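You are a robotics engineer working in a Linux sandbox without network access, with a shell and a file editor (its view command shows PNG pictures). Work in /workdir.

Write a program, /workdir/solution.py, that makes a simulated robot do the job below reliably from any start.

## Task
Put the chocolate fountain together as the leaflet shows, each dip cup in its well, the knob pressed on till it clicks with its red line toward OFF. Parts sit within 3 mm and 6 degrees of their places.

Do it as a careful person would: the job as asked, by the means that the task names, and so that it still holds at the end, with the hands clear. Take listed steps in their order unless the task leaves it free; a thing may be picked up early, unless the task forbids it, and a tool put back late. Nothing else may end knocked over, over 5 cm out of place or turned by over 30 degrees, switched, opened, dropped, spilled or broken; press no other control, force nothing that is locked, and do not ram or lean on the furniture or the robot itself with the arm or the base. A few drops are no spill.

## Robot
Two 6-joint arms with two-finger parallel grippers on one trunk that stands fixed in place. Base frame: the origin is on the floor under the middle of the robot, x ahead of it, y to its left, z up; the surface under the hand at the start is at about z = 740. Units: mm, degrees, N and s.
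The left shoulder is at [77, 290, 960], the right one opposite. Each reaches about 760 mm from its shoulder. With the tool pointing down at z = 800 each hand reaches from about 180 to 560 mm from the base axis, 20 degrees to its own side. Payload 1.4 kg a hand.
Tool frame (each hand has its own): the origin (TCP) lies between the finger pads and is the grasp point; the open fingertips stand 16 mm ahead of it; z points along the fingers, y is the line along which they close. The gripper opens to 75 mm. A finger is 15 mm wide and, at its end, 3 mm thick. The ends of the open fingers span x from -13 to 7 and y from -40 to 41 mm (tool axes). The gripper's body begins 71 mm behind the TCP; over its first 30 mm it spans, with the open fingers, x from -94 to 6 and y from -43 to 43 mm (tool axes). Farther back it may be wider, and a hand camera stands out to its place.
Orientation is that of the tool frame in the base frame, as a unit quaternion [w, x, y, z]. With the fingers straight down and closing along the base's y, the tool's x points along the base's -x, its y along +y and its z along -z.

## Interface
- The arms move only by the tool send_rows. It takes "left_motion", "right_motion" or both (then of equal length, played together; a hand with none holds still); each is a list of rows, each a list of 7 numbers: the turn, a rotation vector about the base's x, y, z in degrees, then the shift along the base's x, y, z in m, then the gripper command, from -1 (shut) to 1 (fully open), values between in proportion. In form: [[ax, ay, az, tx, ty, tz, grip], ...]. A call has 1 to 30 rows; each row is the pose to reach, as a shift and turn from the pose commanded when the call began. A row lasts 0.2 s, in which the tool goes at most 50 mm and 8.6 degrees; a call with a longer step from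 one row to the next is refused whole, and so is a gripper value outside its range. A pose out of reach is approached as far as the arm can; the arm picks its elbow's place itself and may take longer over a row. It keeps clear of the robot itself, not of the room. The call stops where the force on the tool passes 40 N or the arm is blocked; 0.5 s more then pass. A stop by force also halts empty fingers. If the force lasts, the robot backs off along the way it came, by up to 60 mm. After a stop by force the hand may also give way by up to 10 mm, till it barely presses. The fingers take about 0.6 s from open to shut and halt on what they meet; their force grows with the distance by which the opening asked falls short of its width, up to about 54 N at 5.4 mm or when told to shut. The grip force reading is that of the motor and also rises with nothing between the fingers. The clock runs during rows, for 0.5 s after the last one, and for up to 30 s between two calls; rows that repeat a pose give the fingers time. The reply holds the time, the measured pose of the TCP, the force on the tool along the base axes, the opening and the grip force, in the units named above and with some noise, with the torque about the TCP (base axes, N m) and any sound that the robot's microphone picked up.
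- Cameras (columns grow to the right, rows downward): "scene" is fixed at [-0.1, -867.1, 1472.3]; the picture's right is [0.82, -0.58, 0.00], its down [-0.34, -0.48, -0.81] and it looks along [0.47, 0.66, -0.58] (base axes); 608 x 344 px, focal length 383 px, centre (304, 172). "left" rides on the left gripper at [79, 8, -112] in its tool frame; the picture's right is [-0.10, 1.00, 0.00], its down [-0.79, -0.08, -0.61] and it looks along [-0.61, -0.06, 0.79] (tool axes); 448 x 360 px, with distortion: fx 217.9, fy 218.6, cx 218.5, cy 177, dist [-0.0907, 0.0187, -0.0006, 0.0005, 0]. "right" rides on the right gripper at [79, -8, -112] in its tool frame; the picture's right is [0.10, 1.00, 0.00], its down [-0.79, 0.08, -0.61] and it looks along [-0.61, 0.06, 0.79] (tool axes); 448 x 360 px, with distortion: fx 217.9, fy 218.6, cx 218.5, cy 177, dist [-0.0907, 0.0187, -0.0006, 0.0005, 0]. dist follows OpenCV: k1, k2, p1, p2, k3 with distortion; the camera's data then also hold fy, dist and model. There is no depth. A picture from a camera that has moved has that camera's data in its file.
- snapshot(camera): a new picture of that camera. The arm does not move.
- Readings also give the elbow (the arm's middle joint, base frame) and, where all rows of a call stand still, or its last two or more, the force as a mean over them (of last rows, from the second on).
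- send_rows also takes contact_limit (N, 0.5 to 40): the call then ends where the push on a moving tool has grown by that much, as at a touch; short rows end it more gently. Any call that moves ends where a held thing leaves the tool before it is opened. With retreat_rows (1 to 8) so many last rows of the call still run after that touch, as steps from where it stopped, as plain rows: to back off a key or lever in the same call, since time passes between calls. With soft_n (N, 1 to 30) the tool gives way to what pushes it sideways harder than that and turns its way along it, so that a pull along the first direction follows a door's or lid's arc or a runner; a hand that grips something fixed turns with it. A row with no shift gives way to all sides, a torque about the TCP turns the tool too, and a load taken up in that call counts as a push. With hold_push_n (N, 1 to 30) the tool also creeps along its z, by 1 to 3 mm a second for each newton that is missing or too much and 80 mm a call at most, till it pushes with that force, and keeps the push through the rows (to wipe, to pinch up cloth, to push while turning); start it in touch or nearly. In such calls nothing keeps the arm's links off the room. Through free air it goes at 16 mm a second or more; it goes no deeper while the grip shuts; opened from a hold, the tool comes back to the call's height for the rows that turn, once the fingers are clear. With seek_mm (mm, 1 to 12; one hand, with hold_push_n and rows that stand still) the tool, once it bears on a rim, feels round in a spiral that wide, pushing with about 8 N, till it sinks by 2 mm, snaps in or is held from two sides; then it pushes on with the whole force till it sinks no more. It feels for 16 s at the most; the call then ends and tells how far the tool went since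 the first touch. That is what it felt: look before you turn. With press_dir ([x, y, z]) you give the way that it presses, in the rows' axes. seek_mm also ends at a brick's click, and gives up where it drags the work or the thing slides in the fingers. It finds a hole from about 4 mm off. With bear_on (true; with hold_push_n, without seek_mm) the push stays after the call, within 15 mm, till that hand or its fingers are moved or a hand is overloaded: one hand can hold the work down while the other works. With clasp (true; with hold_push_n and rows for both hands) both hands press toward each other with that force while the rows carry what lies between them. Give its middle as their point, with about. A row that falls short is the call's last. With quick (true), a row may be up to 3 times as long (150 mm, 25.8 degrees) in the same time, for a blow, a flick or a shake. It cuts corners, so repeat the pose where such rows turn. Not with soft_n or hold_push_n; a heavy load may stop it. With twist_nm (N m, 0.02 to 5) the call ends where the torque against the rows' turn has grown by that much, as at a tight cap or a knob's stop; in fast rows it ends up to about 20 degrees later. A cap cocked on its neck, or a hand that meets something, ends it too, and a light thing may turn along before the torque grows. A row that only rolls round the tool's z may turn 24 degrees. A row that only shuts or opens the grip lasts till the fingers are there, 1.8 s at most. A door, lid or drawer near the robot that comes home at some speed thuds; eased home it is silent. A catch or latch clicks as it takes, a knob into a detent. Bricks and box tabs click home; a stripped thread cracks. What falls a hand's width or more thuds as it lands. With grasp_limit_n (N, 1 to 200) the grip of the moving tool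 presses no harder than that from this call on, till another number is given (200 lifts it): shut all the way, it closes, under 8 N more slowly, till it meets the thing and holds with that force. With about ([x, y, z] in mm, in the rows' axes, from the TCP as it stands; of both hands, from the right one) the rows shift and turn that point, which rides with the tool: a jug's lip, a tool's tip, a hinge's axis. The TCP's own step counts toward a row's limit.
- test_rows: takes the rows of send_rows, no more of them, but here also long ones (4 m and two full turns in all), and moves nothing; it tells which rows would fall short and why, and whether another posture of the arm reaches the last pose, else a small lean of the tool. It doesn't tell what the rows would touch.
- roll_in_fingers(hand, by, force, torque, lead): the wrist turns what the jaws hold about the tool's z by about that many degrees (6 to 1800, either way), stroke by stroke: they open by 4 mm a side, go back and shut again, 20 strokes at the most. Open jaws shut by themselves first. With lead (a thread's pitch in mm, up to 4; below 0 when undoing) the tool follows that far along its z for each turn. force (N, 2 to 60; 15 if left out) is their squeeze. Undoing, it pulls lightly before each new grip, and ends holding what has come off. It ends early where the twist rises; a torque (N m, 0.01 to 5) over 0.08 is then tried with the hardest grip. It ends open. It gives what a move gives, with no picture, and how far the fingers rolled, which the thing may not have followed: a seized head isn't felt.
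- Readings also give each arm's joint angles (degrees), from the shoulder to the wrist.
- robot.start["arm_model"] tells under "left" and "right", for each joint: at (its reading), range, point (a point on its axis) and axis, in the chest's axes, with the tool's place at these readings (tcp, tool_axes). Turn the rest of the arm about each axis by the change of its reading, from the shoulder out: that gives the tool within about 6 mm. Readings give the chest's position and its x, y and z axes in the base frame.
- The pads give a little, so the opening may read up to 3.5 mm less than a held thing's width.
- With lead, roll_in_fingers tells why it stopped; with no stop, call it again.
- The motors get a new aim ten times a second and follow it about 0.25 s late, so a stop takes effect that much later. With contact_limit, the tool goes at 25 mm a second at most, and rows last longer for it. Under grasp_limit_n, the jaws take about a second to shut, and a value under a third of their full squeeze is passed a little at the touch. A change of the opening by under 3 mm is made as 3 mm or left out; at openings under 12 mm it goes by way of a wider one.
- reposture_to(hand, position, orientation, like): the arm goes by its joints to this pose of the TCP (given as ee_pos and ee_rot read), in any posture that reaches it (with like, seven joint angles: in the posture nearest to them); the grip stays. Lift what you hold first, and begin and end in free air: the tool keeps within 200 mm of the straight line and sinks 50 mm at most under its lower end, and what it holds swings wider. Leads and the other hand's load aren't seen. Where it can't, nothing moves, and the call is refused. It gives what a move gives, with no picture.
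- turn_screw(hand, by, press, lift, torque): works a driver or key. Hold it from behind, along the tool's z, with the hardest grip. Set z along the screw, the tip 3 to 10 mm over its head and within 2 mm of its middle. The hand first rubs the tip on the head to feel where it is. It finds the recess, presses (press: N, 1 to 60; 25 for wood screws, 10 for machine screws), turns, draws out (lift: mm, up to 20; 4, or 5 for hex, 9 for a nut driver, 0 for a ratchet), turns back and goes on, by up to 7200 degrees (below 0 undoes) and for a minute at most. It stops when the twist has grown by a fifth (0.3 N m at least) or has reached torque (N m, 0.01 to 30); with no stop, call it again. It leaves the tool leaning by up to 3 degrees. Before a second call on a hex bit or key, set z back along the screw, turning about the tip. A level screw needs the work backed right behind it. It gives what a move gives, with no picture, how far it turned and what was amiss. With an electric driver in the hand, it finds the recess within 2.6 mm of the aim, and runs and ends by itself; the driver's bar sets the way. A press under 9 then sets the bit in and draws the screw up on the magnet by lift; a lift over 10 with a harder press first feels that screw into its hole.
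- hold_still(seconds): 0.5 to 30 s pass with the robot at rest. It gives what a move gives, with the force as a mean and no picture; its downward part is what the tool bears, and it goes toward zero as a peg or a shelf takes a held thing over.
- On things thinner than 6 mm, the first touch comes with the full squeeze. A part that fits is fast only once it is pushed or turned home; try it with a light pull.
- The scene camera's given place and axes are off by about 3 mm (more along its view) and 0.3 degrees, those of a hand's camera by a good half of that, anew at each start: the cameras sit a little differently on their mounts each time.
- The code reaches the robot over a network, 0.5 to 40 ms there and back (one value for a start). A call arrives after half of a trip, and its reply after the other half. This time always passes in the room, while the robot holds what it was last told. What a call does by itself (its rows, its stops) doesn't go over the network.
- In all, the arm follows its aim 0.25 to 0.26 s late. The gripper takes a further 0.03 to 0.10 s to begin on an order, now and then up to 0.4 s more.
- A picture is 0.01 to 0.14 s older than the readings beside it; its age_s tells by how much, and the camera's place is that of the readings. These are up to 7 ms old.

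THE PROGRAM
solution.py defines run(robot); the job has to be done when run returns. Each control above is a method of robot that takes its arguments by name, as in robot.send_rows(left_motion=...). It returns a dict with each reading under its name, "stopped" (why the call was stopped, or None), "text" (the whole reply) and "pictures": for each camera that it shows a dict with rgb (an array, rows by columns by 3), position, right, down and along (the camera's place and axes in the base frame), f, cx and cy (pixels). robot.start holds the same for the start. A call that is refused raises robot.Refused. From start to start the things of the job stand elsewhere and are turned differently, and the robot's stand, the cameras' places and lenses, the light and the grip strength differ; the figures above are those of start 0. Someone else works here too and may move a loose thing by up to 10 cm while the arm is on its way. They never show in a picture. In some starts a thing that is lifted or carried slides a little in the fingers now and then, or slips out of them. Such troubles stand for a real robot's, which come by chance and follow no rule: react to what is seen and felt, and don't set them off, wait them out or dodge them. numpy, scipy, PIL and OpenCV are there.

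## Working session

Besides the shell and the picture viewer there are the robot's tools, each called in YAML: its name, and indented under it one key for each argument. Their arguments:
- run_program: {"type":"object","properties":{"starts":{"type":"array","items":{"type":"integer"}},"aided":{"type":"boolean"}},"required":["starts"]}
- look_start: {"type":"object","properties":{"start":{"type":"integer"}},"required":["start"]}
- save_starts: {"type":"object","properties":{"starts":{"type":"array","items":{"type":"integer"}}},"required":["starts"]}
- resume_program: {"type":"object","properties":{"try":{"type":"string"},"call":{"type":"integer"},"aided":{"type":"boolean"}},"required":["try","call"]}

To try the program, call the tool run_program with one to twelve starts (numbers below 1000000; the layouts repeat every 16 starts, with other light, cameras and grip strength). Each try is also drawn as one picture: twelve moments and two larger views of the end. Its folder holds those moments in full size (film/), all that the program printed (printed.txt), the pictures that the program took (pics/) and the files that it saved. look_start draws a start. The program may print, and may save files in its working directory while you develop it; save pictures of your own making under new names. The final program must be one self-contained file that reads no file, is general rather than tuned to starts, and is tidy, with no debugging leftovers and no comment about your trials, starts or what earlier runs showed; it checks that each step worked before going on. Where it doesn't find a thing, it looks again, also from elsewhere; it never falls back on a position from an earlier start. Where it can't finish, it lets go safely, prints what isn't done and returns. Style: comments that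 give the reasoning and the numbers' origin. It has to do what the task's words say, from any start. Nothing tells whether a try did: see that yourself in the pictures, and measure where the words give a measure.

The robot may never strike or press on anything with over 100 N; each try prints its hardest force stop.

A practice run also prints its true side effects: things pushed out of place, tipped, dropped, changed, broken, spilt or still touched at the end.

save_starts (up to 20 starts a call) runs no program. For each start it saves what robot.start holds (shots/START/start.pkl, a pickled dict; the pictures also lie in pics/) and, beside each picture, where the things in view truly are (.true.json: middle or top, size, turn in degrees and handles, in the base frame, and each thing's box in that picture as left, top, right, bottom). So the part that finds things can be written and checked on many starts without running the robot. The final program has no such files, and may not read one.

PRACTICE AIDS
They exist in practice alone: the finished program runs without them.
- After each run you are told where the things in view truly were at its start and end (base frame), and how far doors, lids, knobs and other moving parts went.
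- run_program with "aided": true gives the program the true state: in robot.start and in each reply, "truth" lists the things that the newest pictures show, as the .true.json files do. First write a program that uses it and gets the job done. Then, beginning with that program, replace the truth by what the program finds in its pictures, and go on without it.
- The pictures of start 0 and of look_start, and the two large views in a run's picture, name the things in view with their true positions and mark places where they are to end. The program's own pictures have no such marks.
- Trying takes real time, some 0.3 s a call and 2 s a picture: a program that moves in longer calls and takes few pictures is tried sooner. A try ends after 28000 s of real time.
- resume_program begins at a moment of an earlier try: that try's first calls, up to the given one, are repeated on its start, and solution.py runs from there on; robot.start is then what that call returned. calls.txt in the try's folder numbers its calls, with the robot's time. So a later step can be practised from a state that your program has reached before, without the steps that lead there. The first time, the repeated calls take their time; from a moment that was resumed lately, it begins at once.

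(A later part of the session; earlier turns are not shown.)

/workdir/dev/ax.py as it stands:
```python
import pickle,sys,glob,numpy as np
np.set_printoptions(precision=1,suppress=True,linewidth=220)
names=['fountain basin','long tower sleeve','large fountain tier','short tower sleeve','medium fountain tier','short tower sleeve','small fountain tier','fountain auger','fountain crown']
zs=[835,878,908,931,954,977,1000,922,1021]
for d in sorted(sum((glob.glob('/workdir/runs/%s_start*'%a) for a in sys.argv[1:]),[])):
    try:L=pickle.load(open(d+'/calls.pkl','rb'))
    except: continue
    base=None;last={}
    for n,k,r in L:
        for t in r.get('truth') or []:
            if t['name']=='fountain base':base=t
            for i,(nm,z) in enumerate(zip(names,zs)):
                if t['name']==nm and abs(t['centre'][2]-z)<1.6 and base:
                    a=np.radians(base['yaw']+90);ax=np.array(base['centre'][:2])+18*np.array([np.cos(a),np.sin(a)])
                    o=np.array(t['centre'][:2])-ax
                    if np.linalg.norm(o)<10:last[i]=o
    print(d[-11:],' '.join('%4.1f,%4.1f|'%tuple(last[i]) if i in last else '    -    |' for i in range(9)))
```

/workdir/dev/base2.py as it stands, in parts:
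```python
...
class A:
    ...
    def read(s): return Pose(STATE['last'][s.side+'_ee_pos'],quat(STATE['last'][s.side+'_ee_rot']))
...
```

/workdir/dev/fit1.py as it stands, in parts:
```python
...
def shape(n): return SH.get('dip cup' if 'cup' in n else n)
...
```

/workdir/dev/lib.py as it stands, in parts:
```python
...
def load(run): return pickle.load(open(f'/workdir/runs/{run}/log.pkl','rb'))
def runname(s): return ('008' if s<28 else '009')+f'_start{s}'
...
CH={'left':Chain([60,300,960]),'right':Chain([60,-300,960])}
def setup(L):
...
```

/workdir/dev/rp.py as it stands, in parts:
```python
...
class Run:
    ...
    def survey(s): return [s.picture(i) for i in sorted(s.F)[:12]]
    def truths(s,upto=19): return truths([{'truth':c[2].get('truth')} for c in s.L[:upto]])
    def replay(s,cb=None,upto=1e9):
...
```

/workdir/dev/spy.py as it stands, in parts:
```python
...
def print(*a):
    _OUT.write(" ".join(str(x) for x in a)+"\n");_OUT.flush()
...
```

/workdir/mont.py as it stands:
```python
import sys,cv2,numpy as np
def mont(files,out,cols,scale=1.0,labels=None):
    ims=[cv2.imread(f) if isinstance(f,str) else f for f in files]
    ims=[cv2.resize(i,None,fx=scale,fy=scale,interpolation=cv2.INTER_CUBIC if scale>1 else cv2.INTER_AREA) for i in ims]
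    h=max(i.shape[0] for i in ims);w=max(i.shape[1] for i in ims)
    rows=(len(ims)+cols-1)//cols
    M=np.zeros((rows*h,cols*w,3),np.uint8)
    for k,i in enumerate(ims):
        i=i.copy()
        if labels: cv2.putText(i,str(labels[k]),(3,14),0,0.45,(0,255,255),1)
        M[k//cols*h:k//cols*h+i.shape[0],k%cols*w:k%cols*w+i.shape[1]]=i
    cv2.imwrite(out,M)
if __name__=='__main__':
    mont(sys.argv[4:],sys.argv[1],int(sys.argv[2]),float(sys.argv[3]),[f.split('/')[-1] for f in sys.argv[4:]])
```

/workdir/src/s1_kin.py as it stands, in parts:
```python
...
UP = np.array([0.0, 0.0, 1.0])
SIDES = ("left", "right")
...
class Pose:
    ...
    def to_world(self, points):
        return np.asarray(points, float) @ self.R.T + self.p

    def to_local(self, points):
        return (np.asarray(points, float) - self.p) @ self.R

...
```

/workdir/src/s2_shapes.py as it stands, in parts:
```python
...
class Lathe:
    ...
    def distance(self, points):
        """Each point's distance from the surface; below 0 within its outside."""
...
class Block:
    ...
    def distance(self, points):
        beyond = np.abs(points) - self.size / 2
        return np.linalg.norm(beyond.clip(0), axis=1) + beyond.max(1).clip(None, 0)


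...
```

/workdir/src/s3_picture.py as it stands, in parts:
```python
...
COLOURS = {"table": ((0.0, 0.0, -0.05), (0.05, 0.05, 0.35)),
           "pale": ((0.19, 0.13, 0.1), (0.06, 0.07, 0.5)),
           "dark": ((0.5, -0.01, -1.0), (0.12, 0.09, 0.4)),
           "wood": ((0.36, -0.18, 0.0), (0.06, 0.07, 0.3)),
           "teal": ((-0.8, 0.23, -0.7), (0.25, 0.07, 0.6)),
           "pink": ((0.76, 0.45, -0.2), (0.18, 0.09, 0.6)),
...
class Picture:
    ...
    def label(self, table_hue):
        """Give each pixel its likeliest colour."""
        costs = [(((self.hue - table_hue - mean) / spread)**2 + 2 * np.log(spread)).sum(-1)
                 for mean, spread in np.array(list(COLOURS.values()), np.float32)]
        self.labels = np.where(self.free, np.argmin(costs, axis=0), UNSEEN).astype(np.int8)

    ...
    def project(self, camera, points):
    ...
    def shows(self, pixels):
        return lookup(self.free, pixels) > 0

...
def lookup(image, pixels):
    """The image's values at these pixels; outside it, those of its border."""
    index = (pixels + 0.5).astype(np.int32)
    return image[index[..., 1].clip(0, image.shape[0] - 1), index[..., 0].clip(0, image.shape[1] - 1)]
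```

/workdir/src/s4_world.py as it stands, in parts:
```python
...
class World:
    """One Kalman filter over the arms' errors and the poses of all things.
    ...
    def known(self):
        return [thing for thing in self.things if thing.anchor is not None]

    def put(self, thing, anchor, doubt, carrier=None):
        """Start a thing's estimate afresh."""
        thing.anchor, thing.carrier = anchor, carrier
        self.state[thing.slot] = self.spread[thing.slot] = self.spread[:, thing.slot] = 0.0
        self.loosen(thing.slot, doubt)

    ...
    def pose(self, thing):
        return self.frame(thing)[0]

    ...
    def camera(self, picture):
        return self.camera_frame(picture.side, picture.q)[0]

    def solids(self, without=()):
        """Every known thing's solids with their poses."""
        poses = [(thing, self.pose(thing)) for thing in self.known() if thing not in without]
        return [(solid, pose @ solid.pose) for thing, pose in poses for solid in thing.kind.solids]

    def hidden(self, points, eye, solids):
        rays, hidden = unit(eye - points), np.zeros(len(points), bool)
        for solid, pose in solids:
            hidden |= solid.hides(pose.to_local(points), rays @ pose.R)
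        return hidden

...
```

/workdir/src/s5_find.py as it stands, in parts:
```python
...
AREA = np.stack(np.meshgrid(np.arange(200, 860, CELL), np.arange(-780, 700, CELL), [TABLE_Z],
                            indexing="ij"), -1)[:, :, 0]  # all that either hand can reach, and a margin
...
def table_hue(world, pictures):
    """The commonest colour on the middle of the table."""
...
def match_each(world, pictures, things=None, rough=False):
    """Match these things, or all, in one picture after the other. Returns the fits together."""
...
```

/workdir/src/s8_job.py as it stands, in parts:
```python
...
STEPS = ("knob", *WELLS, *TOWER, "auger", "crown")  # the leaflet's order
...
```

run_program:
  starts: [43,47,46,64,65,67,68,71]
  aided: true

```text
start 43: the program ran to its end; ended at 586 s after 373 calls; force stops 0; side effects: none; picture: runs/035_start43/film.png
truly, at the start (base frame, mm): fountain base middle [483.0, 84.0, 777.0], turned -90.0 degrees; fountain basin middle [315.0, 367.0, 769.0], turned -5.0 degrees; long tower sleeve middle [530.0, 504.0, 762.0], turned -14.0 degrees; large fountain tier middle [647.0, 358.0, 756.0], turned -27.0 degrees; short tower sleeve middle [459.0, 343.0, 755.0], turned 32.0 degrees; medium fountain tier middle [278.0, -121.0, 756.0], turned -95.0 degrees; short tower sleeve middle [444.0, -306.0, 755.0], turned 43.0 degrees; small fountain tier middle [265.0, -261.0, 756.0], turned -86.0 degrees; fountain auger middle [537.0, -249.0, 864.0], turned -99.0 degrees; fountain crown middle [310.0, 200.0, 753.0], turned -167.0 degrees; pink dip cup middle [382.0, -206.0, 763.0], turned 69.0 degrees; teal dip cup middle [367.0, -282.0, 763.0], turned -167.0 degrees; yellow dip cup middle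 [624.0, -363.0, 763.0], turned -66.0 degrees; purple dip cup middle [542.0, -148.0, 763.0], turned -157.0 degrees; control knob middle [276.0, -35.0, 749.0], turned -62.0 degrees; auger holder middle [537.0, -249.0, 770.0], turned -99.0 degrees
truly, at the end (base frame, mm): fountain base middle [483.0, 84.0, 777.0], turned -90.0 degrees; fountain basin middle [501.0, 84.0, 835.0], turned -59.0 degrees; large fountain tier middle [502.0, 85.0, 908.0], turned -67.0 degrees; short tower sleeve middle [501.0, 85.0, 977.0], turned -3.0 degrees; medium fountain tier middle [501.0, 85.0, 954.0], turned -50.0 degrees; small fountain tier middle [501.0, 84.0, 1000.0], turned -17.0 degrees; fountain auger middle [500.0, 85.0, 922.0], turned -65.0 degrees; fountain crown middle [501.0, 84.0, 1021.0], turned -122.0 degrees; pink dip cup middle [442.0, 201.0, 775.0], turned 113.0 degrees; teal dip cup middle [522.0, 202.0, 775.0], turned -99.0 degrees; yellow dip cup middle [444.0, -33.0, 775.0], turned -26.0 degrees; purple dip cup middle [524.0, -33.0, 775.0], turned -138.0 degrees; control knob middle [417.0, 84.0, 775.0], turned -90.0 degrees; auger holder middle [534.0, -248.0, 770.0], turned -99.0 degrees

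start 47: the program ran to its end; ended at 545 s after 366 calls; force stops 0; side effects: none; picture: runs/035_start47/film.png
truly, at the start (base frame, mm): fountain base middle [494.0, -165.0, 777.0], turned -91.0 degrees; fountain basin middle [366.0, 153.0, 769.0], turned 121.0 degrees; long tower sleeve middle [519.0, 122.0, 762.0], turned 70.0 degrees; large fountain tier middle [619.0, 221.0, 756.0], turned -89.0 degrees; short tower sleeve middle [681.0, 18.0, 755.0], turned 47.0 degrees; medium fountain tier middle [326.0, -457.0, 756.0], turned -25.0 degrees; short tower sleeve middle [332.0, -142.0, 755.0], turned 144.0 degrees; small fountain tier middle [480.0, -399.0, 756.0], turned 108.0 degrees; fountain auger middle [592.0, -485.0, 864.0], turned -98.0 degrees; fountain crown middle [325.0, -6.0, 753.0], turned -81.0 degrees; pink dip cup middle [479.0, -647.0, 763.0], turned 53.0 degrees; teal dip cup middle [438.0, -537.0, 763.0], turned -97.0 degrees; yellow dip cup middle [329.0, -660.0, 763.0], turned 29.0 degrees; purple dip cup middle [361.0, -279.0, 763.0], turned 85.0 degrees; control knob middle [323.0, -219.0, 749.0], turned -144.0 degrees; auger holder middle [592.0, -485.0, 770.0], turned -98.0 degrees
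truly, at the end (base frame, mm): fountain base middle [494.0, -165.0, 777.0], turned -91.0 degrees; fountain basin middle [512.0, -165.0, 835.0], turned 83.0 degrees; large fountain tier middle [513.0, -166.0, 908.0], turned -127.0 degrees; short tower sleeve middle [512.0, -166.0, 931.0], turned 20.0 degrees; medium fountain tier middle [513.0, -167.0, 954.0], turned 39.0 degrees; short tower sleeve middle [513.0, -166.0, 977.0], turned 122.0 degrees; small fountain tier middle [513.0, -166.0, 1000.0], turned 138.0 degrees; fountain auger middle [512.0, -166.0, 922.0], turned -62.0 degrees; fountain crown middle [513.0, -166.0, 1021.0], turned -116.0 degrees; pink dip cup middle [456.0, -46.0, 775.0], turned 127.0 degrees; teal dip cup middle [537.0, -48.0, 775.0], turned -37.0 degrees; yellow dip cup middle [453.0, -283.0, 775.0], turned 86.0 degrees; purple dip cup middle [532.0, -285.0, 775.0], turned 83.0 degrees; control knob middle [428.0, -164.0, 775.0], turned -89.0 degrees; auger holder middle [590.0, -484.0, 770.0], turned -98.0 degrees

start 46: the program ran to its end; ended at 552 s after 371 calls; force stops 0; side effects: none; picture: runs/035_start46/film.png
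truly, at the start (base frame, mm): fountain base middle [514.0, -26.0, 777.0], turned -97.0 degrees; fountain basin middle [391.0, 342.0, 769.0], turned -107.0 degrees; long tower sleeve middle [564.0, 197.0, 762.0], turned -17.0 degrees; large fountain tier middle [589.0, 318.0, 756.0], turned -105.0 degrees; short tower sleeve middle [423.0, 192.0, 755.0], turned -54.0 degrees; medium fountain tier middle [322.0, -304.0, 756.0], turned -39.0 degrees; short tower sleeve middle [322.0, -36.0, 755.0], turned 142.0 degrees; small fountain tier middle [324.0, -491.0, 756.0], turned 103.0 degrees; fountain auger middle [564.0, -357.0, 864.0], turned -86.0 degrees; fountain crown middle [321.0, 183.0, 753.0], turned 93.0 degrees; pink dip cup middle [473.0, -358.0, 763.0], turned -20.0 degrees; teal dip cup middle [567.0, -483.0, 763.0], turned -140.0 degrees; yellow dip cup middle [440.0, -485.0, 763.0], turned -67.0 degrees; purple dip cup middle [510.0, -264.0, 763.0], turned 25.0 degrees; control knob middle [350.0, 76.0, 749.0], turned -81.0 degrees; auger holder middle [564.0, -357.0, 770.0], turned -86.0 degrees
truly, at the end (base frame, mm): fountain base middle [514.0, -26.0, 777.0], turned -97.0 degrees; fountain basin middle [533.0, -28.0, 835.0], turned -147.0 degrees; large fountain tier middle [533.0, -28.0, 908.0], turned -147.0 degrees; medium fountain tier middle [534.0, -28.0, 954.0], turned -59.0 degrees; short tower sleeve middle [534.0, -28.0, 977.0], turned 120.0 degrees; small fountain tier middle [534.0, -28.0, 1000.0], turned -163.0 degrees; fountain auger middle [533.0, -29.0, 922.0], turned -49.0 degrees; fountain crown middle [534.0, -28.0, 1021.0], turned 62.0 degrees; pink dip cup middle [489.0, 97.0, 775.0], turned 31.0 degrees; teal dip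 cup middle [569.0, 87.0, 775.0], turned -80.0 degrees; yellow dip cup middle [461.0, -138.0, 775.0], turned -18.0 degrees; purple dip cup middle [540.0, -147.0, 775.0], turned 35.0 degrees; control knob middle [449.0, -18.0, 775.0], turned -96.0 degrees; auger holder middle [563.0, -357.0, 770.0], turned -86.0 degrees

start 64: the program ran to its end; ended at 548 s after 366 calls; force stops 0; side effects: none; picture: runs/035_start64/film.png
truly, at the start (base frame, mm): fountain base middle [504.0, -23.0, 777.0], turned -93.0 degrees; fountain basin middle [408.0, 392.0, 769.0], turned -115.0 degrees; long tower sleeve middle [366.0, 130.0, 762.0], turned 65.0 degrees; large fountain tier middle [644.0, 407.0, 756.0], turned -152.0 degrees; short tower sleeve middle [484.0, 204.0, 755.0], turned 178.0 degrees; medium fountain tier middle [325.0, -284.0, 756.0], turned 108.0 degrees; short tower sleeve middle [338.0, -97.0, 755.0], turned 59.0 degrees; small fountain tier middle [397.0, -472.0, 756.0], turned -35.0 degrees; fountain auger middle [653.0, -320.0, 864.0], turned -113.0 degrees; fountain crown middle [401.0, 238.0, 753.0], turned 143.0 degrees; pink dip cup middle [506.0, -383.0, 763.0], turned -25.0 degrees; teal dip cup middle [621.0, -531.0, 763.0], turned -4.0 degrees; yellow dip cup middle [426.0, -230.0, 763.0], turned 7.0 degrees; purple dip cup middle [545.0, -301.0, 763.0], turned -55.0 degrees; control knob middle [342.0, -19.0, 749.0], turned -53.0 degrees
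truly, at the end (base frame, mm): fountain base middle [504.0, -23.0, 777.0], turned -93.0 degrees; fountain basin middle [522.0, -24.0, 835.0], turned -166.0 degrees; large fountain tier middle [521.0, -24.0, 908.0], turned 166.0 degrees; medium fountain tier middle [521.0, -25.0, 954.0], turned 85.0 degrees; short tower sleeve middle [520.0, -25.0, 977.0], turned 82.0 degrees; small fountain tier middle [519.0, -25.0, 1000.0], turned 23.0 degrees; fountain auger middle [520.0, -24.0, 922.0], turned -79.0 degrees; fountain crown middle [519.0, -24.0, 1021.0], turned 113.0 degrees; teal dip cup middle [550.0, 93.0, 775.0], turned 59.0 degrees; yellow dip cup middle [459.0, -138.0, 775.0], turned -19.0 degrees; purple dip cup middle [538.0, -142.0, 775.0], turned -27.0 degrees

start 65: the program ran to its end; ended at 650 s after 428 calls; force stops 0; side effects: none; picture: runs/035_start65/film.png
truly, at the start (base frame, mm): fountain base middle [494.0, -15.0, 777.0], turned -92.0 degrees; fountain basin middle [358.0, 434.0, 769.0], turned -139.0 degrees; long tower sleeve middle [565.0, 363.0, 762.0], turned -114.0 degrees; large fountain tier middle [714.0, 410.0, 756.0], turned -30.0 degrees; short tower sleeve middle [510.0, 208.0, 755.0], turned 32.0 degrees; medium fountain tier middle [298.0, -221.0, 756.0], turned -127.0 degrees; short tower sleeve middle [324.0, -87.0, 755.0], turned 83.0 degrees; small fountain tier middle [356.0, -360.0, 756.0], turned -54.0 degrees; fountain auger middle [585.0, -305.0, 864.0], turned -90.0 degrees; fountain crown middle [330.0, 92.0, 753.0], turned -96.0 degrees; pink dip cup middle [463.0, -293.0, 763.0], turned 5.0 degrees; teal dip cup middle [601.0, -430.0, 763.0], turned -8.0 degrees; yellow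 dip cup middle [425.0, -226.0, 763.0], turned 0.0 degrees; purple dip cup middle [696.0, -296.0, 763.0], turned 139.0 degrees; control knob middle [300.0, 231.0, 749.0], turned -67.0 degrees; auger holder middle [585.0, -305.0, 770.0], turned -90.0 degrees
truly, at the end (base frame, mm): fountain base middle [494.0, -15.0, 777.0], turned -92.0 degrees; fountain basin middle [512.0, -16.0, 835.0], turned 167.0 degrees; long tower sleeve middle [513.0, -17.0, 878.0], turned -157.0 degrees; large fountain tier middle [513.0, -17.0, 908.0], turned -73.0 degrees; short tower sleeve middle [513.0, -17.0, 931.0], turned 8.0 degrees; medium fountain tier middle [513.0, -18.0, 954.0], turned -85.0 degrees; short tower sleeve middle [513.0, -18.0, 977.0], turned 104.0 degrees; small fountain tier middle [514.0, -17.0, 1000.0], turned 9.0 degrees; fountain auger middle [513.0, -17.0, 922.0], turned -56.0 degrees; fountain crown middle [514.0, -17.0, 1021.0], turned -63.0 degrees; pink dip cup middle [459.0, 105.0, 775.0], turned 78.0 degrees; teal dip cup middle [540.0, 101.0, 775.0], turned 46.0 degrees; yellow dip cup middle [450.0, -131.0, 775.0], turned -20.0 degrees; purple dip cup middle [529.0, -135.0, 775.0], turned 88.0 degrees; control knob middle [428.0, -12.0, 775.0], turned -93.0 degrees; auger holder middle [582.0, -305.0, 770.0], turned -90.0 degrees

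start 67: the program ran to its end; ended at 387 s after 240 calls; force stops 0; side effects: none; picture: runs/035_start67/film.png
truly, at the start (base frame, mm): fountain base middle [498.0, 71.0, 777.0], turned -93.0 degrees; fountain basin middle [384.0, 367.0, 769.0], turned -159.0 degrees; long tower sleeve middle [349.0, 193.0, 762.0], turned 84.0 degrees; large fountain tier middle [579.0, 399.0, 756.0], turned -86.0 degrees; short tower sleeve middle [701.0, 274.0, 755.0], turned 157.0 degrees; medium fountain tier middle [327.0, -196.0, 756.0], turned -34.0 degrees; short tower sleeve middle [324.0, -27.0, 755.0], turned -67.0 degrees; small fountain tier middle [371.0, -447.0, 756.0], turned 114.0 degrees; fountain auger middle [644.0, -285.0, 864.0], turned -102.0 degrees; fountain crown middle [283.0, 99.0, 753.0], turned -56.0 degrees; pink dip cup middle [569.0, -434.0, 763.0], turned -94.0 degrees; teal dip cup middle [358.0, -318.0, 763.0], turned -104.0 degrees; yellow dip cup middle [451.0, -237.0, 763.0], turned 34.0 degrees; purple dip cup middle [537.0, -277.0, 763.0], turned -133.0 degrees; control knob middle [532.0, -133.0, 749.0], turned -77.0 degrees; auger holder middle [644.0, -285.0, 770.0], turned -102.0 degrees
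truly, at the end (base frame, mm): fountain base middle [498.0, 71.0, 777.0], turned -93.0 degrees; fountain basin middle [516.0, 69.0, 835.0], turned 162.0 degrees; long tower sleeve middle [516.0, 69.0, 878.0], turned 81.0 degrees; large fountain tier middle [579.0, 399.0, 756.0], turned -86.0 degrees; short tower sleeve middle [701.0, 274.0, 755.0], turned 157.0 degrees; medium fountain tier middle [327.0, -196.0, 756.0], turned -34.0 degrees; short tower sleeve middle [324.0, -27.0, 755.0], turned -67.0 degrees; small fountain tier middle [371.0, -447.0, 756.0], turned 114.0 degrees; fountain auger middle [644.0, -285.0, 864.0], turned -102.0 degrees; fountain crown middle [283.0, 99.0, 753.0], turned -56.0 degrees; teal dip cup middle [545.0, 186.0, 775.0], turned -23.0 degrees; yellow dip cup middle [452.0, -45.0, 775.0], turned 58.0 degrees; purple dip cup middle [532.0, -48.0, 775.0], turned -108.0 degrees

start 68: the program ran to its end; ended at 578 s after 382 calls; force stops 0; side effects: none; picture: runs/035_start68/film.png
truly, at the start (base frame, mm): fountain base middle [511.0, -24.0, 777.0], turned -93.0 degrees; fountain basin middle [341.0, 335.0, 769.0], turned -64.0 degrees; long tower sleeve middle [496.0, 280.0, 762.0], turned 61.0 degrees; large fountain tier middle [523.0, 436.0, 756.0], turned 12.0 degrees; short tower sleeve middle [586.0, 262.0, 755.0], turned -94.0 degrees; medium fountain tier middle [393.0, -309.0, 756.0], turned -154.0 degrees; short tower sleeve middle [363.0, -96.0, 755.0], turned -159.0 degrees; small fountain tier middle [344.0, -539.0, 756.0], turned -46.0 degrees; fountain auger middle [676.0, -297.0, 864.0], turned -84.0 degrees; fountain crown middle [342.0, 10.0, 753.0], turned 99.0 degrees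; pink dip cup middle [485.0, -536.0, 763.0], turned 8.0 degrees; teal dip cup middle [684.0, -450.0, 763.0], turned -164.0 degrees; yellow dip cup middle [511.0, -272.0, 763.0], turned 84.0 degrees; purple dip cup middle [456.0, -455.0, 763.0], turned 167.0 degrees; control knob middle [323.0, 85.0, 749.0], turned 65.0 degrees
truly, at the end (base frame, mm): fountain base middle [511.0, -24.0, 777.0], turned -93.0 degrees; large fountain tier middle [530.0, -26.0, 908.0], turned -40.0 degrees; medium fountain tier middle [531.0, -26.0, 954.0], turned -110.0 degrees; short tower sleeve middle [531.0, -26.0, 977.0], turned -146.0 degrees; small fountain tier middle [531.0, -25.0, 1000.0], turned 36.0 degrees; fountain auger middle [531.0, -25.0, 922.0], turned -52.0 degrees; fountain crown middle [532.0, -25.0, 1021.0], turned 69.0 degrees; pink dip cup middle [479.0, 97.0, 775.0], turned 81.0 degrees; yellow dip cup middle [465.0, -138.0, 775.0], turned 102.0 degrees; purple dip cup middle [545.0, -144.0, 775.0], turned -154.0 degrees; control knob middle [445.0, -20.0, 775.0], turned -92.0 degrees

start 71: the program ran to its end; ended at 592 s after 393 calls; force stops 0; side effects: none; picture: runs/035_start71/film.png
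truly, at the start (base frame, mm): fountain base middle [511.0, 23.0, 777.0], turned -97.0 degrees; fountain basin middle [393.0, 420.0, 769.0], turned 66.0 degrees; long tower sleeve middle [713.0, 255.0, 762.0], turned -4.0 degrees; large fountain tier middle [664.0, 402.0, 756.0], turned 46.0 degrees; short tower sleeve middle [417.0, 272.0, 755.0], turned -115.0 degrees; medium fountain tier middle [367.0, -225.0, 756.0], turned 106.0 degrees; short tower sleeve middle [334.0, -54.0, 755.0], turned 167.0 degrees; small fountain tier middle [298.0, -379.0, 756.0], turned -134.0 degrees; fountain auger middle [588.0, -248.0, 864.0], turned -93.0 degrees; fountain crown middle [322.0, 191.0, 753.0], turned -96.0 degrees; pink dip cup middle [445.0, -371.0, 763.0], turned 93.0 degrees; teal dip cup middle [445.0, -440.0, 763.0], turned -84.0 degrees; yellow dip cup middle [623.0, -366.0, 763.0], turned -56.0 degrees; purple dip cup middle [497.0, -205.0, 763.0], turned 153.0 degrees; control knob middle [302.0, 49.0, 749.0], turned -52.0 degrees; auger holder middle [588.0, -248.0, 770.0], turned -93.0 degrees
truly, at the end (base frame, mm): fountain base middle [512.0, 23.0, 777.0], turned -97.0 degrees; fountain basin middle [529.0, 20.0, 835.0], turned 15.0 degrees; large fountain tier middle [530.0, 19.0, 908.0], turned 1.0 degrees; medium fountain tier middle [532.0, 19.0, 954.0], turned 129.0 degrees; short tower sleeve middle [532.0, 19.0, 977.0], turned -171.0 degrees; small fountain tier middle [531.0, 19.0, 1000.0], turned -24.0 degrees; fountain auger middle [530.0, 19.0, 922.0], turned -65.0 degrees; fountain crown middle [530.0, 19.0, 1021.0], turned -54.0 degrees; pink dip cup middle [487.0, 145.0, 775.0], turned 150.0 degrees; yellow dip cup middle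 [457.0, -89.0, 775.0], turned -20.0 degrees; purple dip cup middle [536.0, -99.0, 775.0], turned 173.0 degrees
```

```bash
cd /workdir/dev; export OMP_NUM_THREADS=1 OPENBLAS_NUM_THREADS=1; python3 sm.py 035; python3 ax.py 035; sed -n '/^@ 7/,$p' ../runs/035_start67/out.txt | cut -c1-200 | head -40
```

```text
035_start43: 374 calls 586s | knob yaw 0.0 base moved [0. 0.] 0 | off: []
  knob: 13 strokes
035_start46: 372 calls 552s | knob yaw 1.0 base moved [0. 0.] 0 | off: []
  knob: 3 strokes
  short sleeve: 5 dips
035_start47: 367 calls 545s | knob yaw 2.0 base moved [0. 0.] 0 | off: []
  knob: 8 strokes
035_start64: 367 calls 548s | knob yaw -2.0 base moved [0. 0.] 0 | off: ['small  [-3 -1  0] t0', 'crown [-3  0  0] t0']
  knob: 3 strokes
  purple cup: VACANT purple cup 0.11543591390047793; UNABLE it has gone from between the fingers
  auger: 24 sinks
035_start65: 429 calls 650s | knob yaw -1.0 base moved [0. 0.] 0 | off: ['medium [ 1 -2  0] t0', 'small  [ 2 -1  0] t0', 'crown [ 2 -1  0] t0', 'short  [ 1 -2  0] t0']
  knob: 7 strokes
  large tier: STOP stopped in row 6 (left hand): the held thing left the t; UNABLE the arm was stopped on its way; DROPPED from [634.2 402.6 829.8] [([685.0, 408.0, 756.0], 0); MISSING ['large tier']
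  small tier: STOP stopped in row 6 (right hand): the held thing left the ; UNABLE the arm was stopped on its way; DROPPED from [ 347.  -357.9  909. ] [([358.0, -357.0, 756.0]; MISSING ['small tier']
035_start67: 241 calls 386s | knob yaw 0.0 base moved [0. 0.] 0 | off: ['large  [  46  332 -152] t0', 'short  [-187 -107 -176] t0', 'medium [-175 -276 -198] t0', 'small  [-118 -524 -244] t0', 'auger [ 146 -348  -58] t0', 'crown [-234   17 -268] t0']
  knob: 3 strokes
  large tier: MISSING ['large tier'] x3
035_start68: 383 calls 578s | knob yaw 1.0 base moved [0. 0.] 0 | off: ['crown [3 0 0] t0']
  knob: 4 strokes
  teal cup: 3 dips
035_start71: 394 calls 592s | knob yaw 3.0 base moved [1. 0.] 0 | off: ['medium [ 2 -2  0] t0', 'short  [ 2 -2  0] t0']
  knob: 4 strokes
  teal cup: 3 dips
  yellow cup: 2 downs
035_start43  0.0, 0.0|  0.0, 1.0|  1.0, 1.0|  0.0, 1.0|  0.0, 1.0|  0.0, 1.0|  0.0, 0.0| -1.0, 1.0|  0.0, 0.0|
035_start46  1.1, 0.2|  1.1,-0.8|  1.1, 0.2|  2.1,-0.8|  2.1, 0.2|  2.1, 0.2|  2.1, 0.2|  1.1,-0.8|  2.1, 0.2|
035_start47  0.0, 0.3|  1.0,-0.7|  1.0,-0.7|  0.0,-0.7|  1.0,-1.7|  1.0,-0.7|  1.0,-0.7|  0.0,-0.7|  1.0,-0.7|
035_start64  0.0,-0.1| -1.0,-0.1| -1.0,-0.1| -1.0,-1.1| -1.0,-1.1| -2.0,-1.1| -3.0,-1.1| -2.0,-0.1| -3.0,-0.1|
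035_start65  0.0,-0.4|  1.0,-1.4|  1.0,-1.4|  1.0,-1.4|  1.0,-2.4|  1.0,-2.4|  2.0,-1.4|  1.0,-1.4|  2.0,-1.4|
035_start67  0.0,-1.1|  0.0,-1.1|     -    |     -    |     -    |     -    |     -    |     -    |     -    |
035_start68  1.0,-0.1|  1.0,-1.1|  1.0,-1.1|  2.0,-1.1|  2.0,-1.1|  2.0,-1.1|  2.0,-0.1|  2.0,-0.1|  3.0,-0.1|
035_start71 -0.9,-0.8|  0.1,-1.8|  0.1,-1.8|  1.1,-1.8|  2.1,-1.8|  2.1,-1.8|  1.1,-1.8|  0.1,-1.8|  0.1,-1.8|
@ 7 call 182
large tier 311.3
  MISSING ['large tier']
  MISSING ['large tier']
  MISSING ['large tier']
Stopped at the large tier: it is nowhere to be seen standing. Not in place: large tier, short sleeve, medium tier, short sleeve, small tier, auger, crown
```

```bash
cd /workdir/dev; export OMP_NUM_THREADS=1 OPENBLAS_NUM_THREADS=1; head -32 ../runs/035_start67/out.txt | tr '\n' ';' | cut -c1-700; echo; cat rp.py; cat ../src/s3_picture.py
```

```text
base 0.6;steel [35.  4.];base 0.77;steel [79.  0.];holder 0.52;leaflet 0.53;knob 1.78;yellow 1.56;short  1.15;teal c 1.07;small  1.05;short  1.02;medium 0.84;crown 0.75;long s 0.65;pink c 0.64;purple 0.54;basin 0.08;base 0.78;steel [79.  1.];holder 0.54;leaflet 0.57;knob 1.76;yellow 1.53;short  1.15;short  1.1;small  1.08;teal c 1.07;medium 0.81;pink c 0.76;long s 0.61;crown 0.6;

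from lib import *
import io,contextlib
from PIL import Image
_TN=TN
class Run:
    def __init__(s,name):
        s.dir=f'/workdir/runs/{name}';s.L=pickle.load(open(s.dir+'/calls.pkl','rb'))
        F=[f for f in sorted(glob.glob(s.dir+'/pics/*.png'),key=lambda f:int(f.split('/')[-1].split('_')[0])) if not f.split('/')[-1].startswith('000')]
        s.F=dict(zip([i for i,c in enumerate(s.L) if c[0]=='snapshot'],F));s.start=s.L[0][2];s.i=0
        s.mounts={sd:Pose(*p) for sd,p in s.start['mounts'].items()} if 'mounts' in s.start else {sd:read_pose(s.start,sd).inverse()@camera_pose(s.start['pictures'][sd]) for sd in SIDES}
    def data(s,i):
        sd=s.L[i][1]['camera'];d=dict(s.L[i][2]['pictures'][sd]);d['rgb']=np.array(Image.open(s.F[i]).convert('RGB'));return sd,d
    def last(s,i):
        while s.L[i][0]=='snapshot':i-=1
        return s.L[i][2]
    def picture(s,i):
        sd,d=s.data(i);p=Picture(d,sd,CH[sd].solve(camera_pose(d)@s.mounts[sd].inverse()),s.last(i)[sd+'_finger_gap'],s.mounts[sd]);p.call=i;return p
    def truth(s,i): return s.L[i][2].get('truth') or []
    def survey(s): return [s.picture(i) for i in sorted(s.F)[:12]]
    def truths(s,upto=19): return truths([{'truth':c[2].get('truth')} for c in s.L[:upto]])
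    def replay(s,cb=None,upto=1e9):
        w=World(CH,s.mounts,("base","holder","leaflet")+STEPS);by={int(t.slot[0]):t for t in w.things}
        def pic(i):
            p=s.picture(i);o=opposite(p.side);p.blank_hand(w.hand(o).inverse()@w.camera(p),s.last(i)[o+'_finger_gap']);return p
        def dec(a):
            if isinstance(a,list):return [dec(x) for x in a]
            if isinstance(a,tuple) and a and isinstance(a[0],str):
                return by[a[1]] if a[0]=='T' else pic(a[1]) if a[0]=='P' else tuple(dec(a[1])) if a[0]=='U' else Pose(a[1],a[2])
            return a
        for n,i,a,k in pickle.load(open(s.dir+'/events.pkl','rb')):
            if i>upto:break
            if n=='state':w.state,w.spread,w.q,w.looked=a[0].copy(),a[1].astype(float),dict(a[2]),dict(a[3]);continue
            if n=='q':w.q=dict(a);continue
            a=dec(a)
            with contextlib.redirect_stdout(io.StringIO()):r=getattr(w,n)(*a,**{x:dec(y) for x,y in k.items()})
            for p in a[0] if n=='track' and cb else ():cb(w,p,r)
        return w
def tiles(name,calls,out='../v/a.png',cols=3,sc=2,scale=.6,crop=None):
    R=Run(name);o=[]
    def cb(w,p,r):
        if p.call in calls:
            im=draw(w,p,sc);o.append(im if crop is None else im[crop[1]*sc:crop[3]*sc,crop[0]*sc:crop[2]*sc])
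    R.replay(cb,max(calls));mont(o,out,cols,scale,sorted(calls))
if __name__=='__main__':
    tiles(sys.argv[1],[int(a) for a in sys.argv[2:]])


# ---------------------------------------------------------------- pictures

# Logarithms of red/green, blue/green and brightness, less those of the table top, which takes
# out the light and each camera's cast: mean and spread, as sampled on the things themselves.
COLOURS = {"table": ((0.0, 0.0, -0.05), (0.05, 0.05, 0.35)),
           "pale": ((0.19, 0.13, 0.1), (0.06, 0.07, 0.5)),
           "dark": ((0.5, -0.01, -1.0), (0.12, 0.09, 0.4)),
           "wood": ((0.36, -0.18, 0.0), (0.06, 0.07, 0.3)),
           "teal": ((-0.8, 0.23, -0.7), (0.25, 0.07, 0.6)),
           "pink": ((0.76, 0.45, -0.2), (0.18, 0.09, 0.6)),
           "purple": ((0.47, 0.87, -0.7), (0.1, 0.16, 0.6)),
           "yellow": ((0.39, -1.05, -0.5), (0.1, 0.25, 0.6))}
LABELS = {colour: label for label, colour in enumerate(COLOURS)}
TABLE, UNSEEN = LABELS["table"], -1


def camera_pose(data):
    axes = np.array([data["right"], data["down"], data["along"]], float).T
    return Pose(data["position"], Rotation.from_matrix(axes).as_matrix())


class Picture:
    """A hand camera's picture, with the joint angles at which it was taken."""

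    def __init__(self, data, side, q, gap, mount):
        self.side, self.q, self.rgb = side, q, data["rgb"]
        self.focal = np.array([data["f"], data.get("fy", data["f"])])
        self.centre = np.array([data["cx"], data["cy"]]) - 0.5  # pixel middles are whole numbers here
        self.lens = data.get("dist", np.zeros(5))
        self.tone = cv2.GaussianBlur(self.rgb.astype(np.float32), (0, 0), 0.7)
        self.free = np.zeros(self.rgb.shape[:2], np.uint8)  # 1 where it shows neither its border nor a gripper
        self.free[4:-4, 4:-4] = 1
        self.blank_hand(mount, gap)
        logs = np.log(cv2.GaussianBlur(self.rgb.astype(np.float32), (0, 0), 0.8) + 10)
        self.hue = logs @ np.array([[1, 0, 1 / 3], [-1, -1, 1 / 3], [0, 1, 1 / 3]], np.float32)
        self.labels = None

    def label(self, table_hue):
        """Give each pixel its likeliest colour."""
        costs = [(((self.hue - table_hue - mean) / spread)**2 + 2 * np.log(spread)).sum(-1)
                 for mean, spread in np.array(list(COLOURS.values()), np.float32)]
        self.labels = np.where(self.free, np.argmin(costs, axis=0), UNSEEN).astype(np.int8)

    def labels_at(self, camera, points):
        return lookup(self.labels, self.project(camera, points))

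    def project(self, camera, points):
        x, y, z = np.moveaxis(camera.to_local(points), -1, 0)
        z = np.maximum(z, np.hypot(x, y) / 2.5 + 1e-6)  # what lies beside or behind lands outside the picture
        x, y = x / z, y / z
        k1, k2, p1, p2, k3 = self.lens
        square = x * x + y * y
        gain = 1 + square * (k1 + square * (k2 + square * k3)) + 2 * (p2 * x + p1 * y)
        return np.stack([(x * gain + square * p2) * self.focal[0] + self.centre[0],
                         (y * gain + square * p1) * self.focal[1] + self.centre[1]], -1)

    def blank_hand(self, camera, gap):
        """Mark what a gripper covers as unseen. `camera` is this picture's, in that gripper's tool frame."""
        cover = np.zeros_like(self.free)
        rail = np.array(list(itertools.product((7, -94), (-45, 45), (-60, -100))))
        for corners in (finger_points(gap, 1), finger_points(gap, -1), rail):
            if camera.to_local(corners)[:, 2].max() > 0:
                cv2.fillConvexPoly(cover, cv2.convexHull(np.round(self.project(camera, corners)).astype(np.int32)), 1)
        self.free[cv2.dilate(cover, np.ones((7, 7), np.uint8)) > 0] = 0

    def shows(self, pixels):
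        return lookup(self.free, pixels) > 0

    def find_edges(self, pixels, normals, reach):
        """How far along each normal the nearest clear edge lies, and how clear it is (0 to 1)."""
        offsets = np.arange(-np.ceil(reach.max()) - 1, np.ceil(reach.max()) + 1.1, 0.25)
        across = (pixels[:, None] + normals[:, None] * offsets[:, None]).astype(np.float32)
        along = (normals[:, None, ::-1] * [-1, 1]).astype(np.float32)
        profile = sum(cv2.remap(self.tone, across + step * along, None, cv2.INTER_CUBIC,
                                borderMode=cv2.BORDER_REPLICATE) for step in (-1, 0, 1)) / 3
        profile /= profile.mean(1, keepdims=True) / 2 + 60  # the offset keeps the grain of dark areas from counting
        slope = np.linalg.norm(profile[:, 4:] - profile[:, :-4], axis=-1)
        before, here, after, offsets = slope[:, :-2], slope[:, 1:-1], slope[:, 2:], offsets[3:-3]
        peaks = here * ((here >= before) & (here > after) & (np.abs(offsets) <= reach[:, None]))
        best = np.arange(len(pixels)), (peaks * np.exp(-1.4 * (offsets / reach[:, None])**2)).argmax(1)
        bend = np.minimum(before[best] - 2 * here[best] + after[best], -1e-9)
        between = np.clip(0.5 * (before[best] - after[best]) / bend, -1, 1)
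        return offsets[best[1]] + 0.25 * between, np.clip((peaks[best] - 0.025) / 0.1, 0, 1)

    def grain(self):
        """The direction across the edges at each pixel, as a complex number of twice that angle; 0 where it is plain."""
        tone = np.log(self.tone + 30)
        slope = cv2.Sobel(tone, -1, 1, 0) + 1j * cv2.Sobel(tone, -1, 0, 1)
        grain = self.free * (slope**2).sum(-1) / ((np.abs(slope)**2).sum(-1) + 0.1)
        return np.dstack([grain.real, grain.imag]).astype(np.float32)

    def find_outline(self, colour, pixels, normals, reach):
        """Like find_edges, but only for a thing's outline against the table, which can be told from far off."""
        outward = np.where(((pixels - pixels.mean(0)) * normals).sum(1) < 0, -1.0, 1.0)[:, None]
        normals, offsets = normals * outward, np.arange(-24.0, 25.0)
        outermost = (pixels @ normals.T).max(0) - (pixels * normals).sum(1) < 1.0
        labels = lookup(self.labels, pixels[:, None] + normals[:, None] * offsets[:, None])
        inside, outside = (sliding_window_view(labels == LABELS[name], 4, axis=1).mean(2) for name in (colour, "table"))
        steps, offsets = inside[:, :-5] * outside[:, 5:], offsets[4:-4]
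        best = np.arange(len(pixels)), (steps * np.exp(-0.2 * (offsets / reach[:, None])**2)
                                        * (np.abs(offsets) <= reach[:, None])).argmax(1)
        return offsets[best[1]] * outward[:, 0], (steps[best] > 0.5) * outermost


def lookup(image, pixels):
    """The image's values at these pixels; outside it, those of its border."""
    index = (pixels + 0.5).astype(np.int32)
    return image[index[..., 1].clip(0, image.shape[0] - 1), index[..., 0].clip(0, image.shape[1] - 1)]
```

```bash
cd /workdir/dev; export OMP_NUM_THREADS=1 OPENBLAS_NUM_THREADS=1; cat > z23.py <<'E'
from rp import *
R=Run(sys.argv[1]);tgt=np.array(eval(sys.argv[2]),float)
w=R.replay(upto=20);pics=R.survey();o=[];nm=[]
pal=np.array([(60,160,60),(230,230,230),(60,40,30),(200,160,90),(0,180,180),(255,130,200),(140,60,200),(240,220,0),(0,0,0)],np.uint8)
for sd in SIDES:
    own=[p for p in pics if p.side==sd];h=table_hue(w,own);print(h)
    for p in own:p.label(h)
for p in pics:
    c=w.camera(p);px=p.project(c,tgt[None])[0]
    if p.shows(px[None])[0]:
        x,y=px.astype(int);sl=np.s_[max(y-60,0):y+60,max(x-70,0):x+70]
        pad=lambda a:cv2.resize(np.pad(a,((0,120-a.shape[0]),(0,140-a.shape[1]),(0,0))),None,fx=2,fy=2,interpolation=0)
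        o+=[pad(p.rgb[sl][...,::-1]),pad(pal[p.labels][sl][...,::-1])];nm+=[p.call]*2
        print(p.call,(p.hue[y-3:y+3,x-18:x+18].reshape(-1,3)-table_hue(w,[q for q in pics if q.side==p.side])).mean(0))
mont(o,'../v/a.png',4,1,nm)
E
python3 z23.py 035_start67 "(579,399,750)"
```

```text
[-0.2  -0.26  4.41]
[-0.19 -0.26  4.48]
5 [0.24 0.15 0.06]
6 [0.24 0.11 0.06]
8 [ 0.24  0.13 -0.  ]
11 [0.25 0.14 0.  ]
12 [0.24 0.15 0.37]
14 [ 0.21  0.14 -0.26]
```

View /workdir/v/a.png

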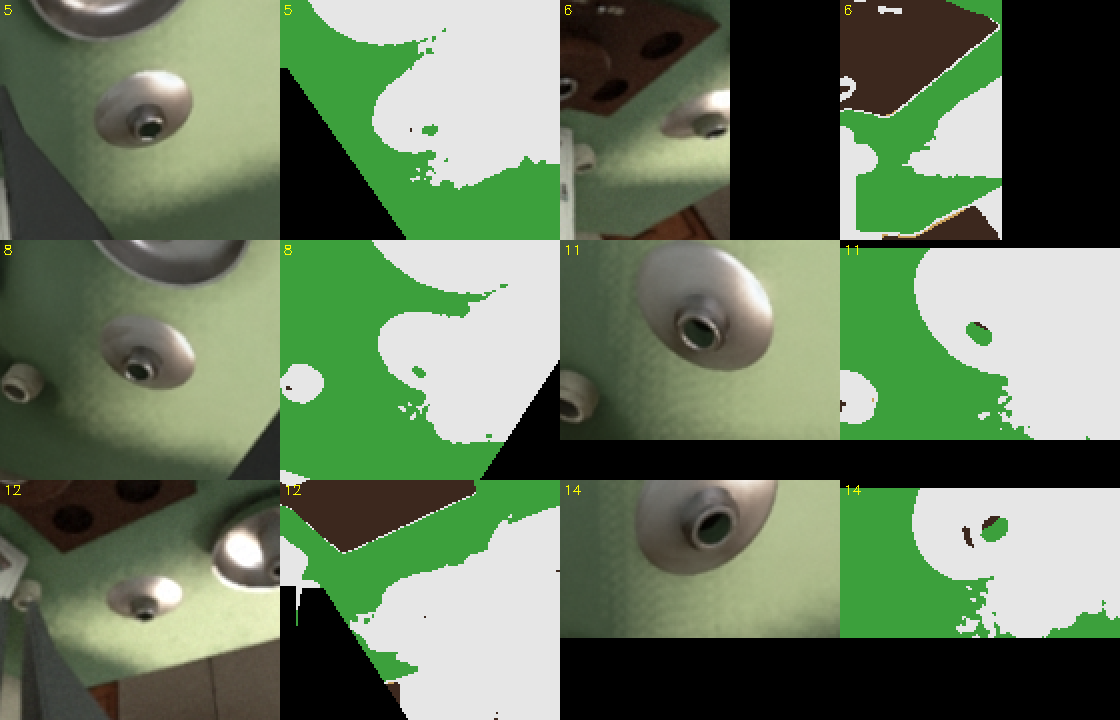

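```bash
cd /workdir/dev; export OMP_NUM_THREADS=1 OPENBLAS_NUM_THREADS=1; sed -n 20,60p lib.py; cat t5.py | head -40; ls -d ../runs/*_start* | sed 's/.*runs.//' | awk -F_ '{a[$1]=a[$1]" "substr($2,6)} END{for(k in a)print k":"a[k]}' | sort | tr '\n' ';'; python3 -c "import matplotlib; print(matplotlib.__version__)"
```

```text
    for e in L:
        if e['cam']=='scene':continue
        s=e['cam'];q=CH[s].solve(campose(e['pic'])@mounts[s].inverse());p=Picture(e['pic'],s,q,e['read'][s+'_finger_gap'],mounts[s]);p.tag=e['tag'];pics.append(p)
    return w,pics
def truths(L):
    T=[]
    for e in L:
        for t in e['truth'] or []:
            n=TN.get(t['name'])
            if n is None: continue
            if not any(a==n and np.hypot(*(np.array(t['centre'])-b['centre'])[:2])<30 for a,b in T): T.append((n,t))
    out=[]
    for n,t in T:
        R=about_z(t['yaw']+90);p=np.array(t['centre'][:2]+[t['foot_top_z'][0]],float)
        if n=='leaflet':p=p-96*R[:,0]
        out.append((n,Pose(p,R)))
    return out
def draw(w,p,sc=2,things=None,gamma=.8):
    im=cv2.resize((255*(p.rgb[...,::-1]/255.)**gamma).astype(np.uint8),None,fx=sc,fy=sc,interpolation=cv2.INTER_CUBIC)
    w.q[p.side]=p.q;cam=w.camera(p)
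    for t,(P,S) in w.visible_edges(p,things or w.known()).items():
        for u in (p.project(cam,w.pose(t).to_world(P))+.5)*sc-.5: cv2.circle(im,tuple(np.round(u*16).astype(int)),10,(0,0,255),-1,cv2.LINE_AA,4)
    cs,_=cv2.findContours(cv2.resize(p.free,None,fx=sc,fy=sc,interpolation=0),cv2.RETR_LIST,cv2.CHAIN_APPROX_NONE);cv2.drawContours(im,cs,-1,(255,200,0),1)
    return im[::-1,::-1].copy()
from lib import *
from multiprocessing import Pool
import io,contextlib
def report(w,L):
    o=[]
    for n,P in truths(L):
        c=[t for t in w.known() if t.name==n]
        if not c:o.append((n,None));continue
        t=min(c,key=lambda t:np.linalg.norm(w.pose(t).p-P.p));o.append((n,w.pose(t).p-P.p,P,w.pose(t)))
    G=[a for a in o if a[1] is not None and a[0] not in('leaflet','holder','auger') and np.linalg.norm(a[1])<40]
    A=np.array([a[2].p[:2] for a in G]);B=np.array([a[3].p[:2] for a in G]);a,b=A-A.mean(0),B-B.mean(0);ang=np.degrees(np.arctan2((a[:,0]*b[:,1]-a[:,1]*b[:,0]).sum(),(a*b).sum()))
    G=Pose(np.r_[B.mean(0),0],about_z(ang))@Pose(np.r_[-A.mean(0),0]);s='gauge %s %.1f:'%(B.mean(0)-A.mean(0),ang)
    for a in o:
        if a[1] is None:s+=' MISSING '+a[0];continue
        e=(G@a[2]).twist_to(a[3]);s+=' %s %.1f'%(a[0][:4],np.hypot(*e[:2]))
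        if a[0] in('base','leaflet'):s+='/%.1f'%e[5]
    return s
def job(s):
  f=io.StringIO()
  with contextlib.redirect_stdout(f):
    L=load(runname(s));w,pics=setup(L);pics=[p for p in pics if p.tag=='survey'];t0=time.time()
    for sd in SIDES:
        h=table_hue(w,[p for p in pics if p.side==sd])
        for p in pics:
            if p.side==sd:p.label(h)
    rnd=[t for t in w.things if t.name not in('base','leaflet','holder','auger')]
    find_round_parts(w,pics,rnd,45);r1=report(w,L)
    find_round_parts(w,pics,rnd,12);r2=report(w,L)
    find_square_things(w,pics,[w[n] for n in('base','holder','leaflet')]);r3=report(w,L)
    for p in pics:w.match(p,w.known())
    r4=report(w,L)
  return f"{s} {time.time()-t0:.0f}s "+f.getvalue().replace('\n','; ')+'\n  '+'\n  '.join([r1,r3,r4] if len(sys.argv)>1 else [r4])
if __name__=='__main__':
    for r in Pool(2).imap(job,[int(a) for a in sys.argv[1:]] or range(16,32)):print(r)
002: 2;003: 0;004: 0 4;005: 0;006: 0;007: 0;008: 16 17 18 19 20 21 22 23 24 25 26 27;009: 28 29 30 31;010: 16;011: 0;012: 0;013: 0;014: 0 1;015: 0 1;016: 0;017: 0;018: 3;019: 3;020: 3 4;021: 4 5 7;022: 2 4 5 6 7 8;023: 2 6;024: 3;025: 32 33 36 37;026: 33;027: 33;028: 33;029: 34 35 37 38 39 40 41 42;030: 35 38 40 42;031: 40 42;032: 28 31 37;033: 34 37 38 42 43 44 45 47;035: 43 46 47 64 65 67 68 71;Traceback (most recent call last):
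  File "<string>", line 1, in <module>
    import matplotlib; print(matplotlib.__version__)
    ^^^^^^^^^^^^^^^^^
ModuleNotFoundError: No module named 'matplotlib'
```

```bash
cd /workdir/dev; export OMP_NUM_THREADS=1 OPENBLAS_NUM_THREADS=1; cat > sd.py <<'E'
# survey data sets: start -> (world, pictures, truths)
from rp import *
SETS={s:runname(s) for s in range(16,32)}
for d in sorted(glob.glob('../runs/0[2-9][0-9]_start*')):
    n=d.split('/')[-1];s=int(n.split('start')[1])
    try:
        if s not in SETS and 'steel' in open(d+'/out.txt').read(400) and glob.glob(d+'/calls.pkl') and any(c[2].get('truth') for c in pickle.load(open(d+'/calls.pkl','rb'))[:8]):SETS[s]=n
    except Exception:pass
def survey_set(s):
    if 16<=s<32:
        L=load(runname(s));w,pics=setup(L);return w,[p for p in pics if p.tag=='survey'],truths(L)
    R=Run(SETS[s]);return World(CH,R.mounts,("base","holder","leaflet")+STEPS),R.survey(),R.truths()
E
cat > z24.py <<'E'
from sd import *
def job(s):
    w,pics,T=survey_set(s);H={}
    for sd in SIDES:
        own=[p for p in pics if p.side==sd];H[sd]=table_hue(w,own)
        for p in own:p.label(H[sd])
    used=set()
    for n,P in T:
        t=[t for t in w.things if t.name==n and t not in used]
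        if t:used.add(t[0]);w.put(t[0],P,np.zeros(6)+[.5,.5,0,0,0,0])
    with contextlib.redirect_stdout(io.StringIO()):
        for r in (True,True,False):
            sp=w.spread.copy();f=match_each(w,pics,rough=r)
            if r:w.spread=sp
    xy=np.array([P.p[:2] for n,P in T if n!='leaflet']);lo,hi=xy.min(0),xy.max(0)
    pts=AREA[::5,::5].reshape(-1,3);pts=pts[((pts[:,:2]>lo)&(pts[:,:2]<hi)).all(1)];sol=w.solids()
    pts=pts[np.min([so.distance(po.to_local(pts+3*UP)) for so,po in sol],0)>15];out={k:[] for k in COLOURS}
    for p in pics:
        w.q[p.side]=p.q;c=w.camera(p);px=p.project(c,pts);k=p.shows(px)&(np.linalg.norm(pts-c.p,axis=1)<700);q=pts[k]
        for d in ((0,0,0),(12,0,0),(-12,0,0),(0,12,0),(0,-12,0)):q=q[~w.hidden(q+d,c.p,sol)]
        out['table'].append(lookup(p.hue,p.project(c,q))-H[p.side])
        for t in w.known():
            if t.name in('auger','leaflet'):continue
            a=np.linspace(0,6.28,16);r=t.kind.radius*(.5 if t.name in('base','holder') else .78);z=20 if t.name in('base','holder') else 6 if 'tier' in t.name else t.kind.height/2
            q=w.pose(t).to_world(np.c_[r*np.cos(a),r*np.sin(a),z+0*a]);px=p.project(c,q);k=p.shows(px)&(np.linalg.norm(q-c.p,axis=1)<600)&~w.hidden(q,c.p,w.solids([t]))
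            out[t.kind.colour].append(lookup(p.hue,px[k])-H[p.side])
    return s,{k:np.vstack(v) for k,v in out.items() if v}
if __name__=='__main__':
    from multiprocessing import Pool
    D=dict(Pool(2).imap(job,sorted(SETS)));pickle.dump(D,open('col2.pkl','wb'));print(sorted(D))
E
time python3 z24.py; cat > z25.py <<'E'
from lib import *
D=pickle.load(open('col2.pkl','rb'))
def lab(X):return np.argmin([(((X-m)/s)**2+2*np.log(s)).sum(-1) for m,s in np.array(list(COLOURS.values()))],0)
print([(s,round(float((lab(d['table'])!=0).mean()),2),round(float((lab(d['pale'])!=1).mean()),2)) for s,d in D.items() if (lab(d['table'])!=0).mean()>.03 or (lab(d['pale'])!=1).mean()>.12])
o=[]
for a,b,sa,sb in((0,1,700,700),(0,2,700,130),(1,2,700,130)):
    im=np.zeros((500,500,3),np.float32)
    for k,ch in(('table',1),('pale',2),('wood',0)):
        X=np.vstack([d[k] for d in D.values() if k in d]);h=np.histogram2d(250-X[:,b]*sb,200+X[:,a]*sa,125,[[0,500],[0,500]])[0];im[...,ch]=cv2.resize(np.log1p(h*1e5/len(X))/np.log(1000),(500,500),interpolation=0)
    im=(im.clip(0,1)*255).astype(np.uint8);im[250]=120;im[:,200]=120;im[:,270,:]//=2;o.append(im)
mont(o,'../v/a.png',3,.8,['rg-bg','rg-l','bg-l'])
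E
python3 z25.py
```

```text
[2, 3, 4, 5, 6, 7, 8, 16, 17, 18, 19, 20, 21, 22, 23, 24, 25, 26, 27, 28, 29, 30, 31, 32, 33, 34, 35, 36, 37, 38, 39, 40, 41, 42, 43, 44, 45, 46, 47, 64, 65, 67, 68, 71]
[]
real	2m48.470s
user	5m27.170s
sys	0m1.634s
```

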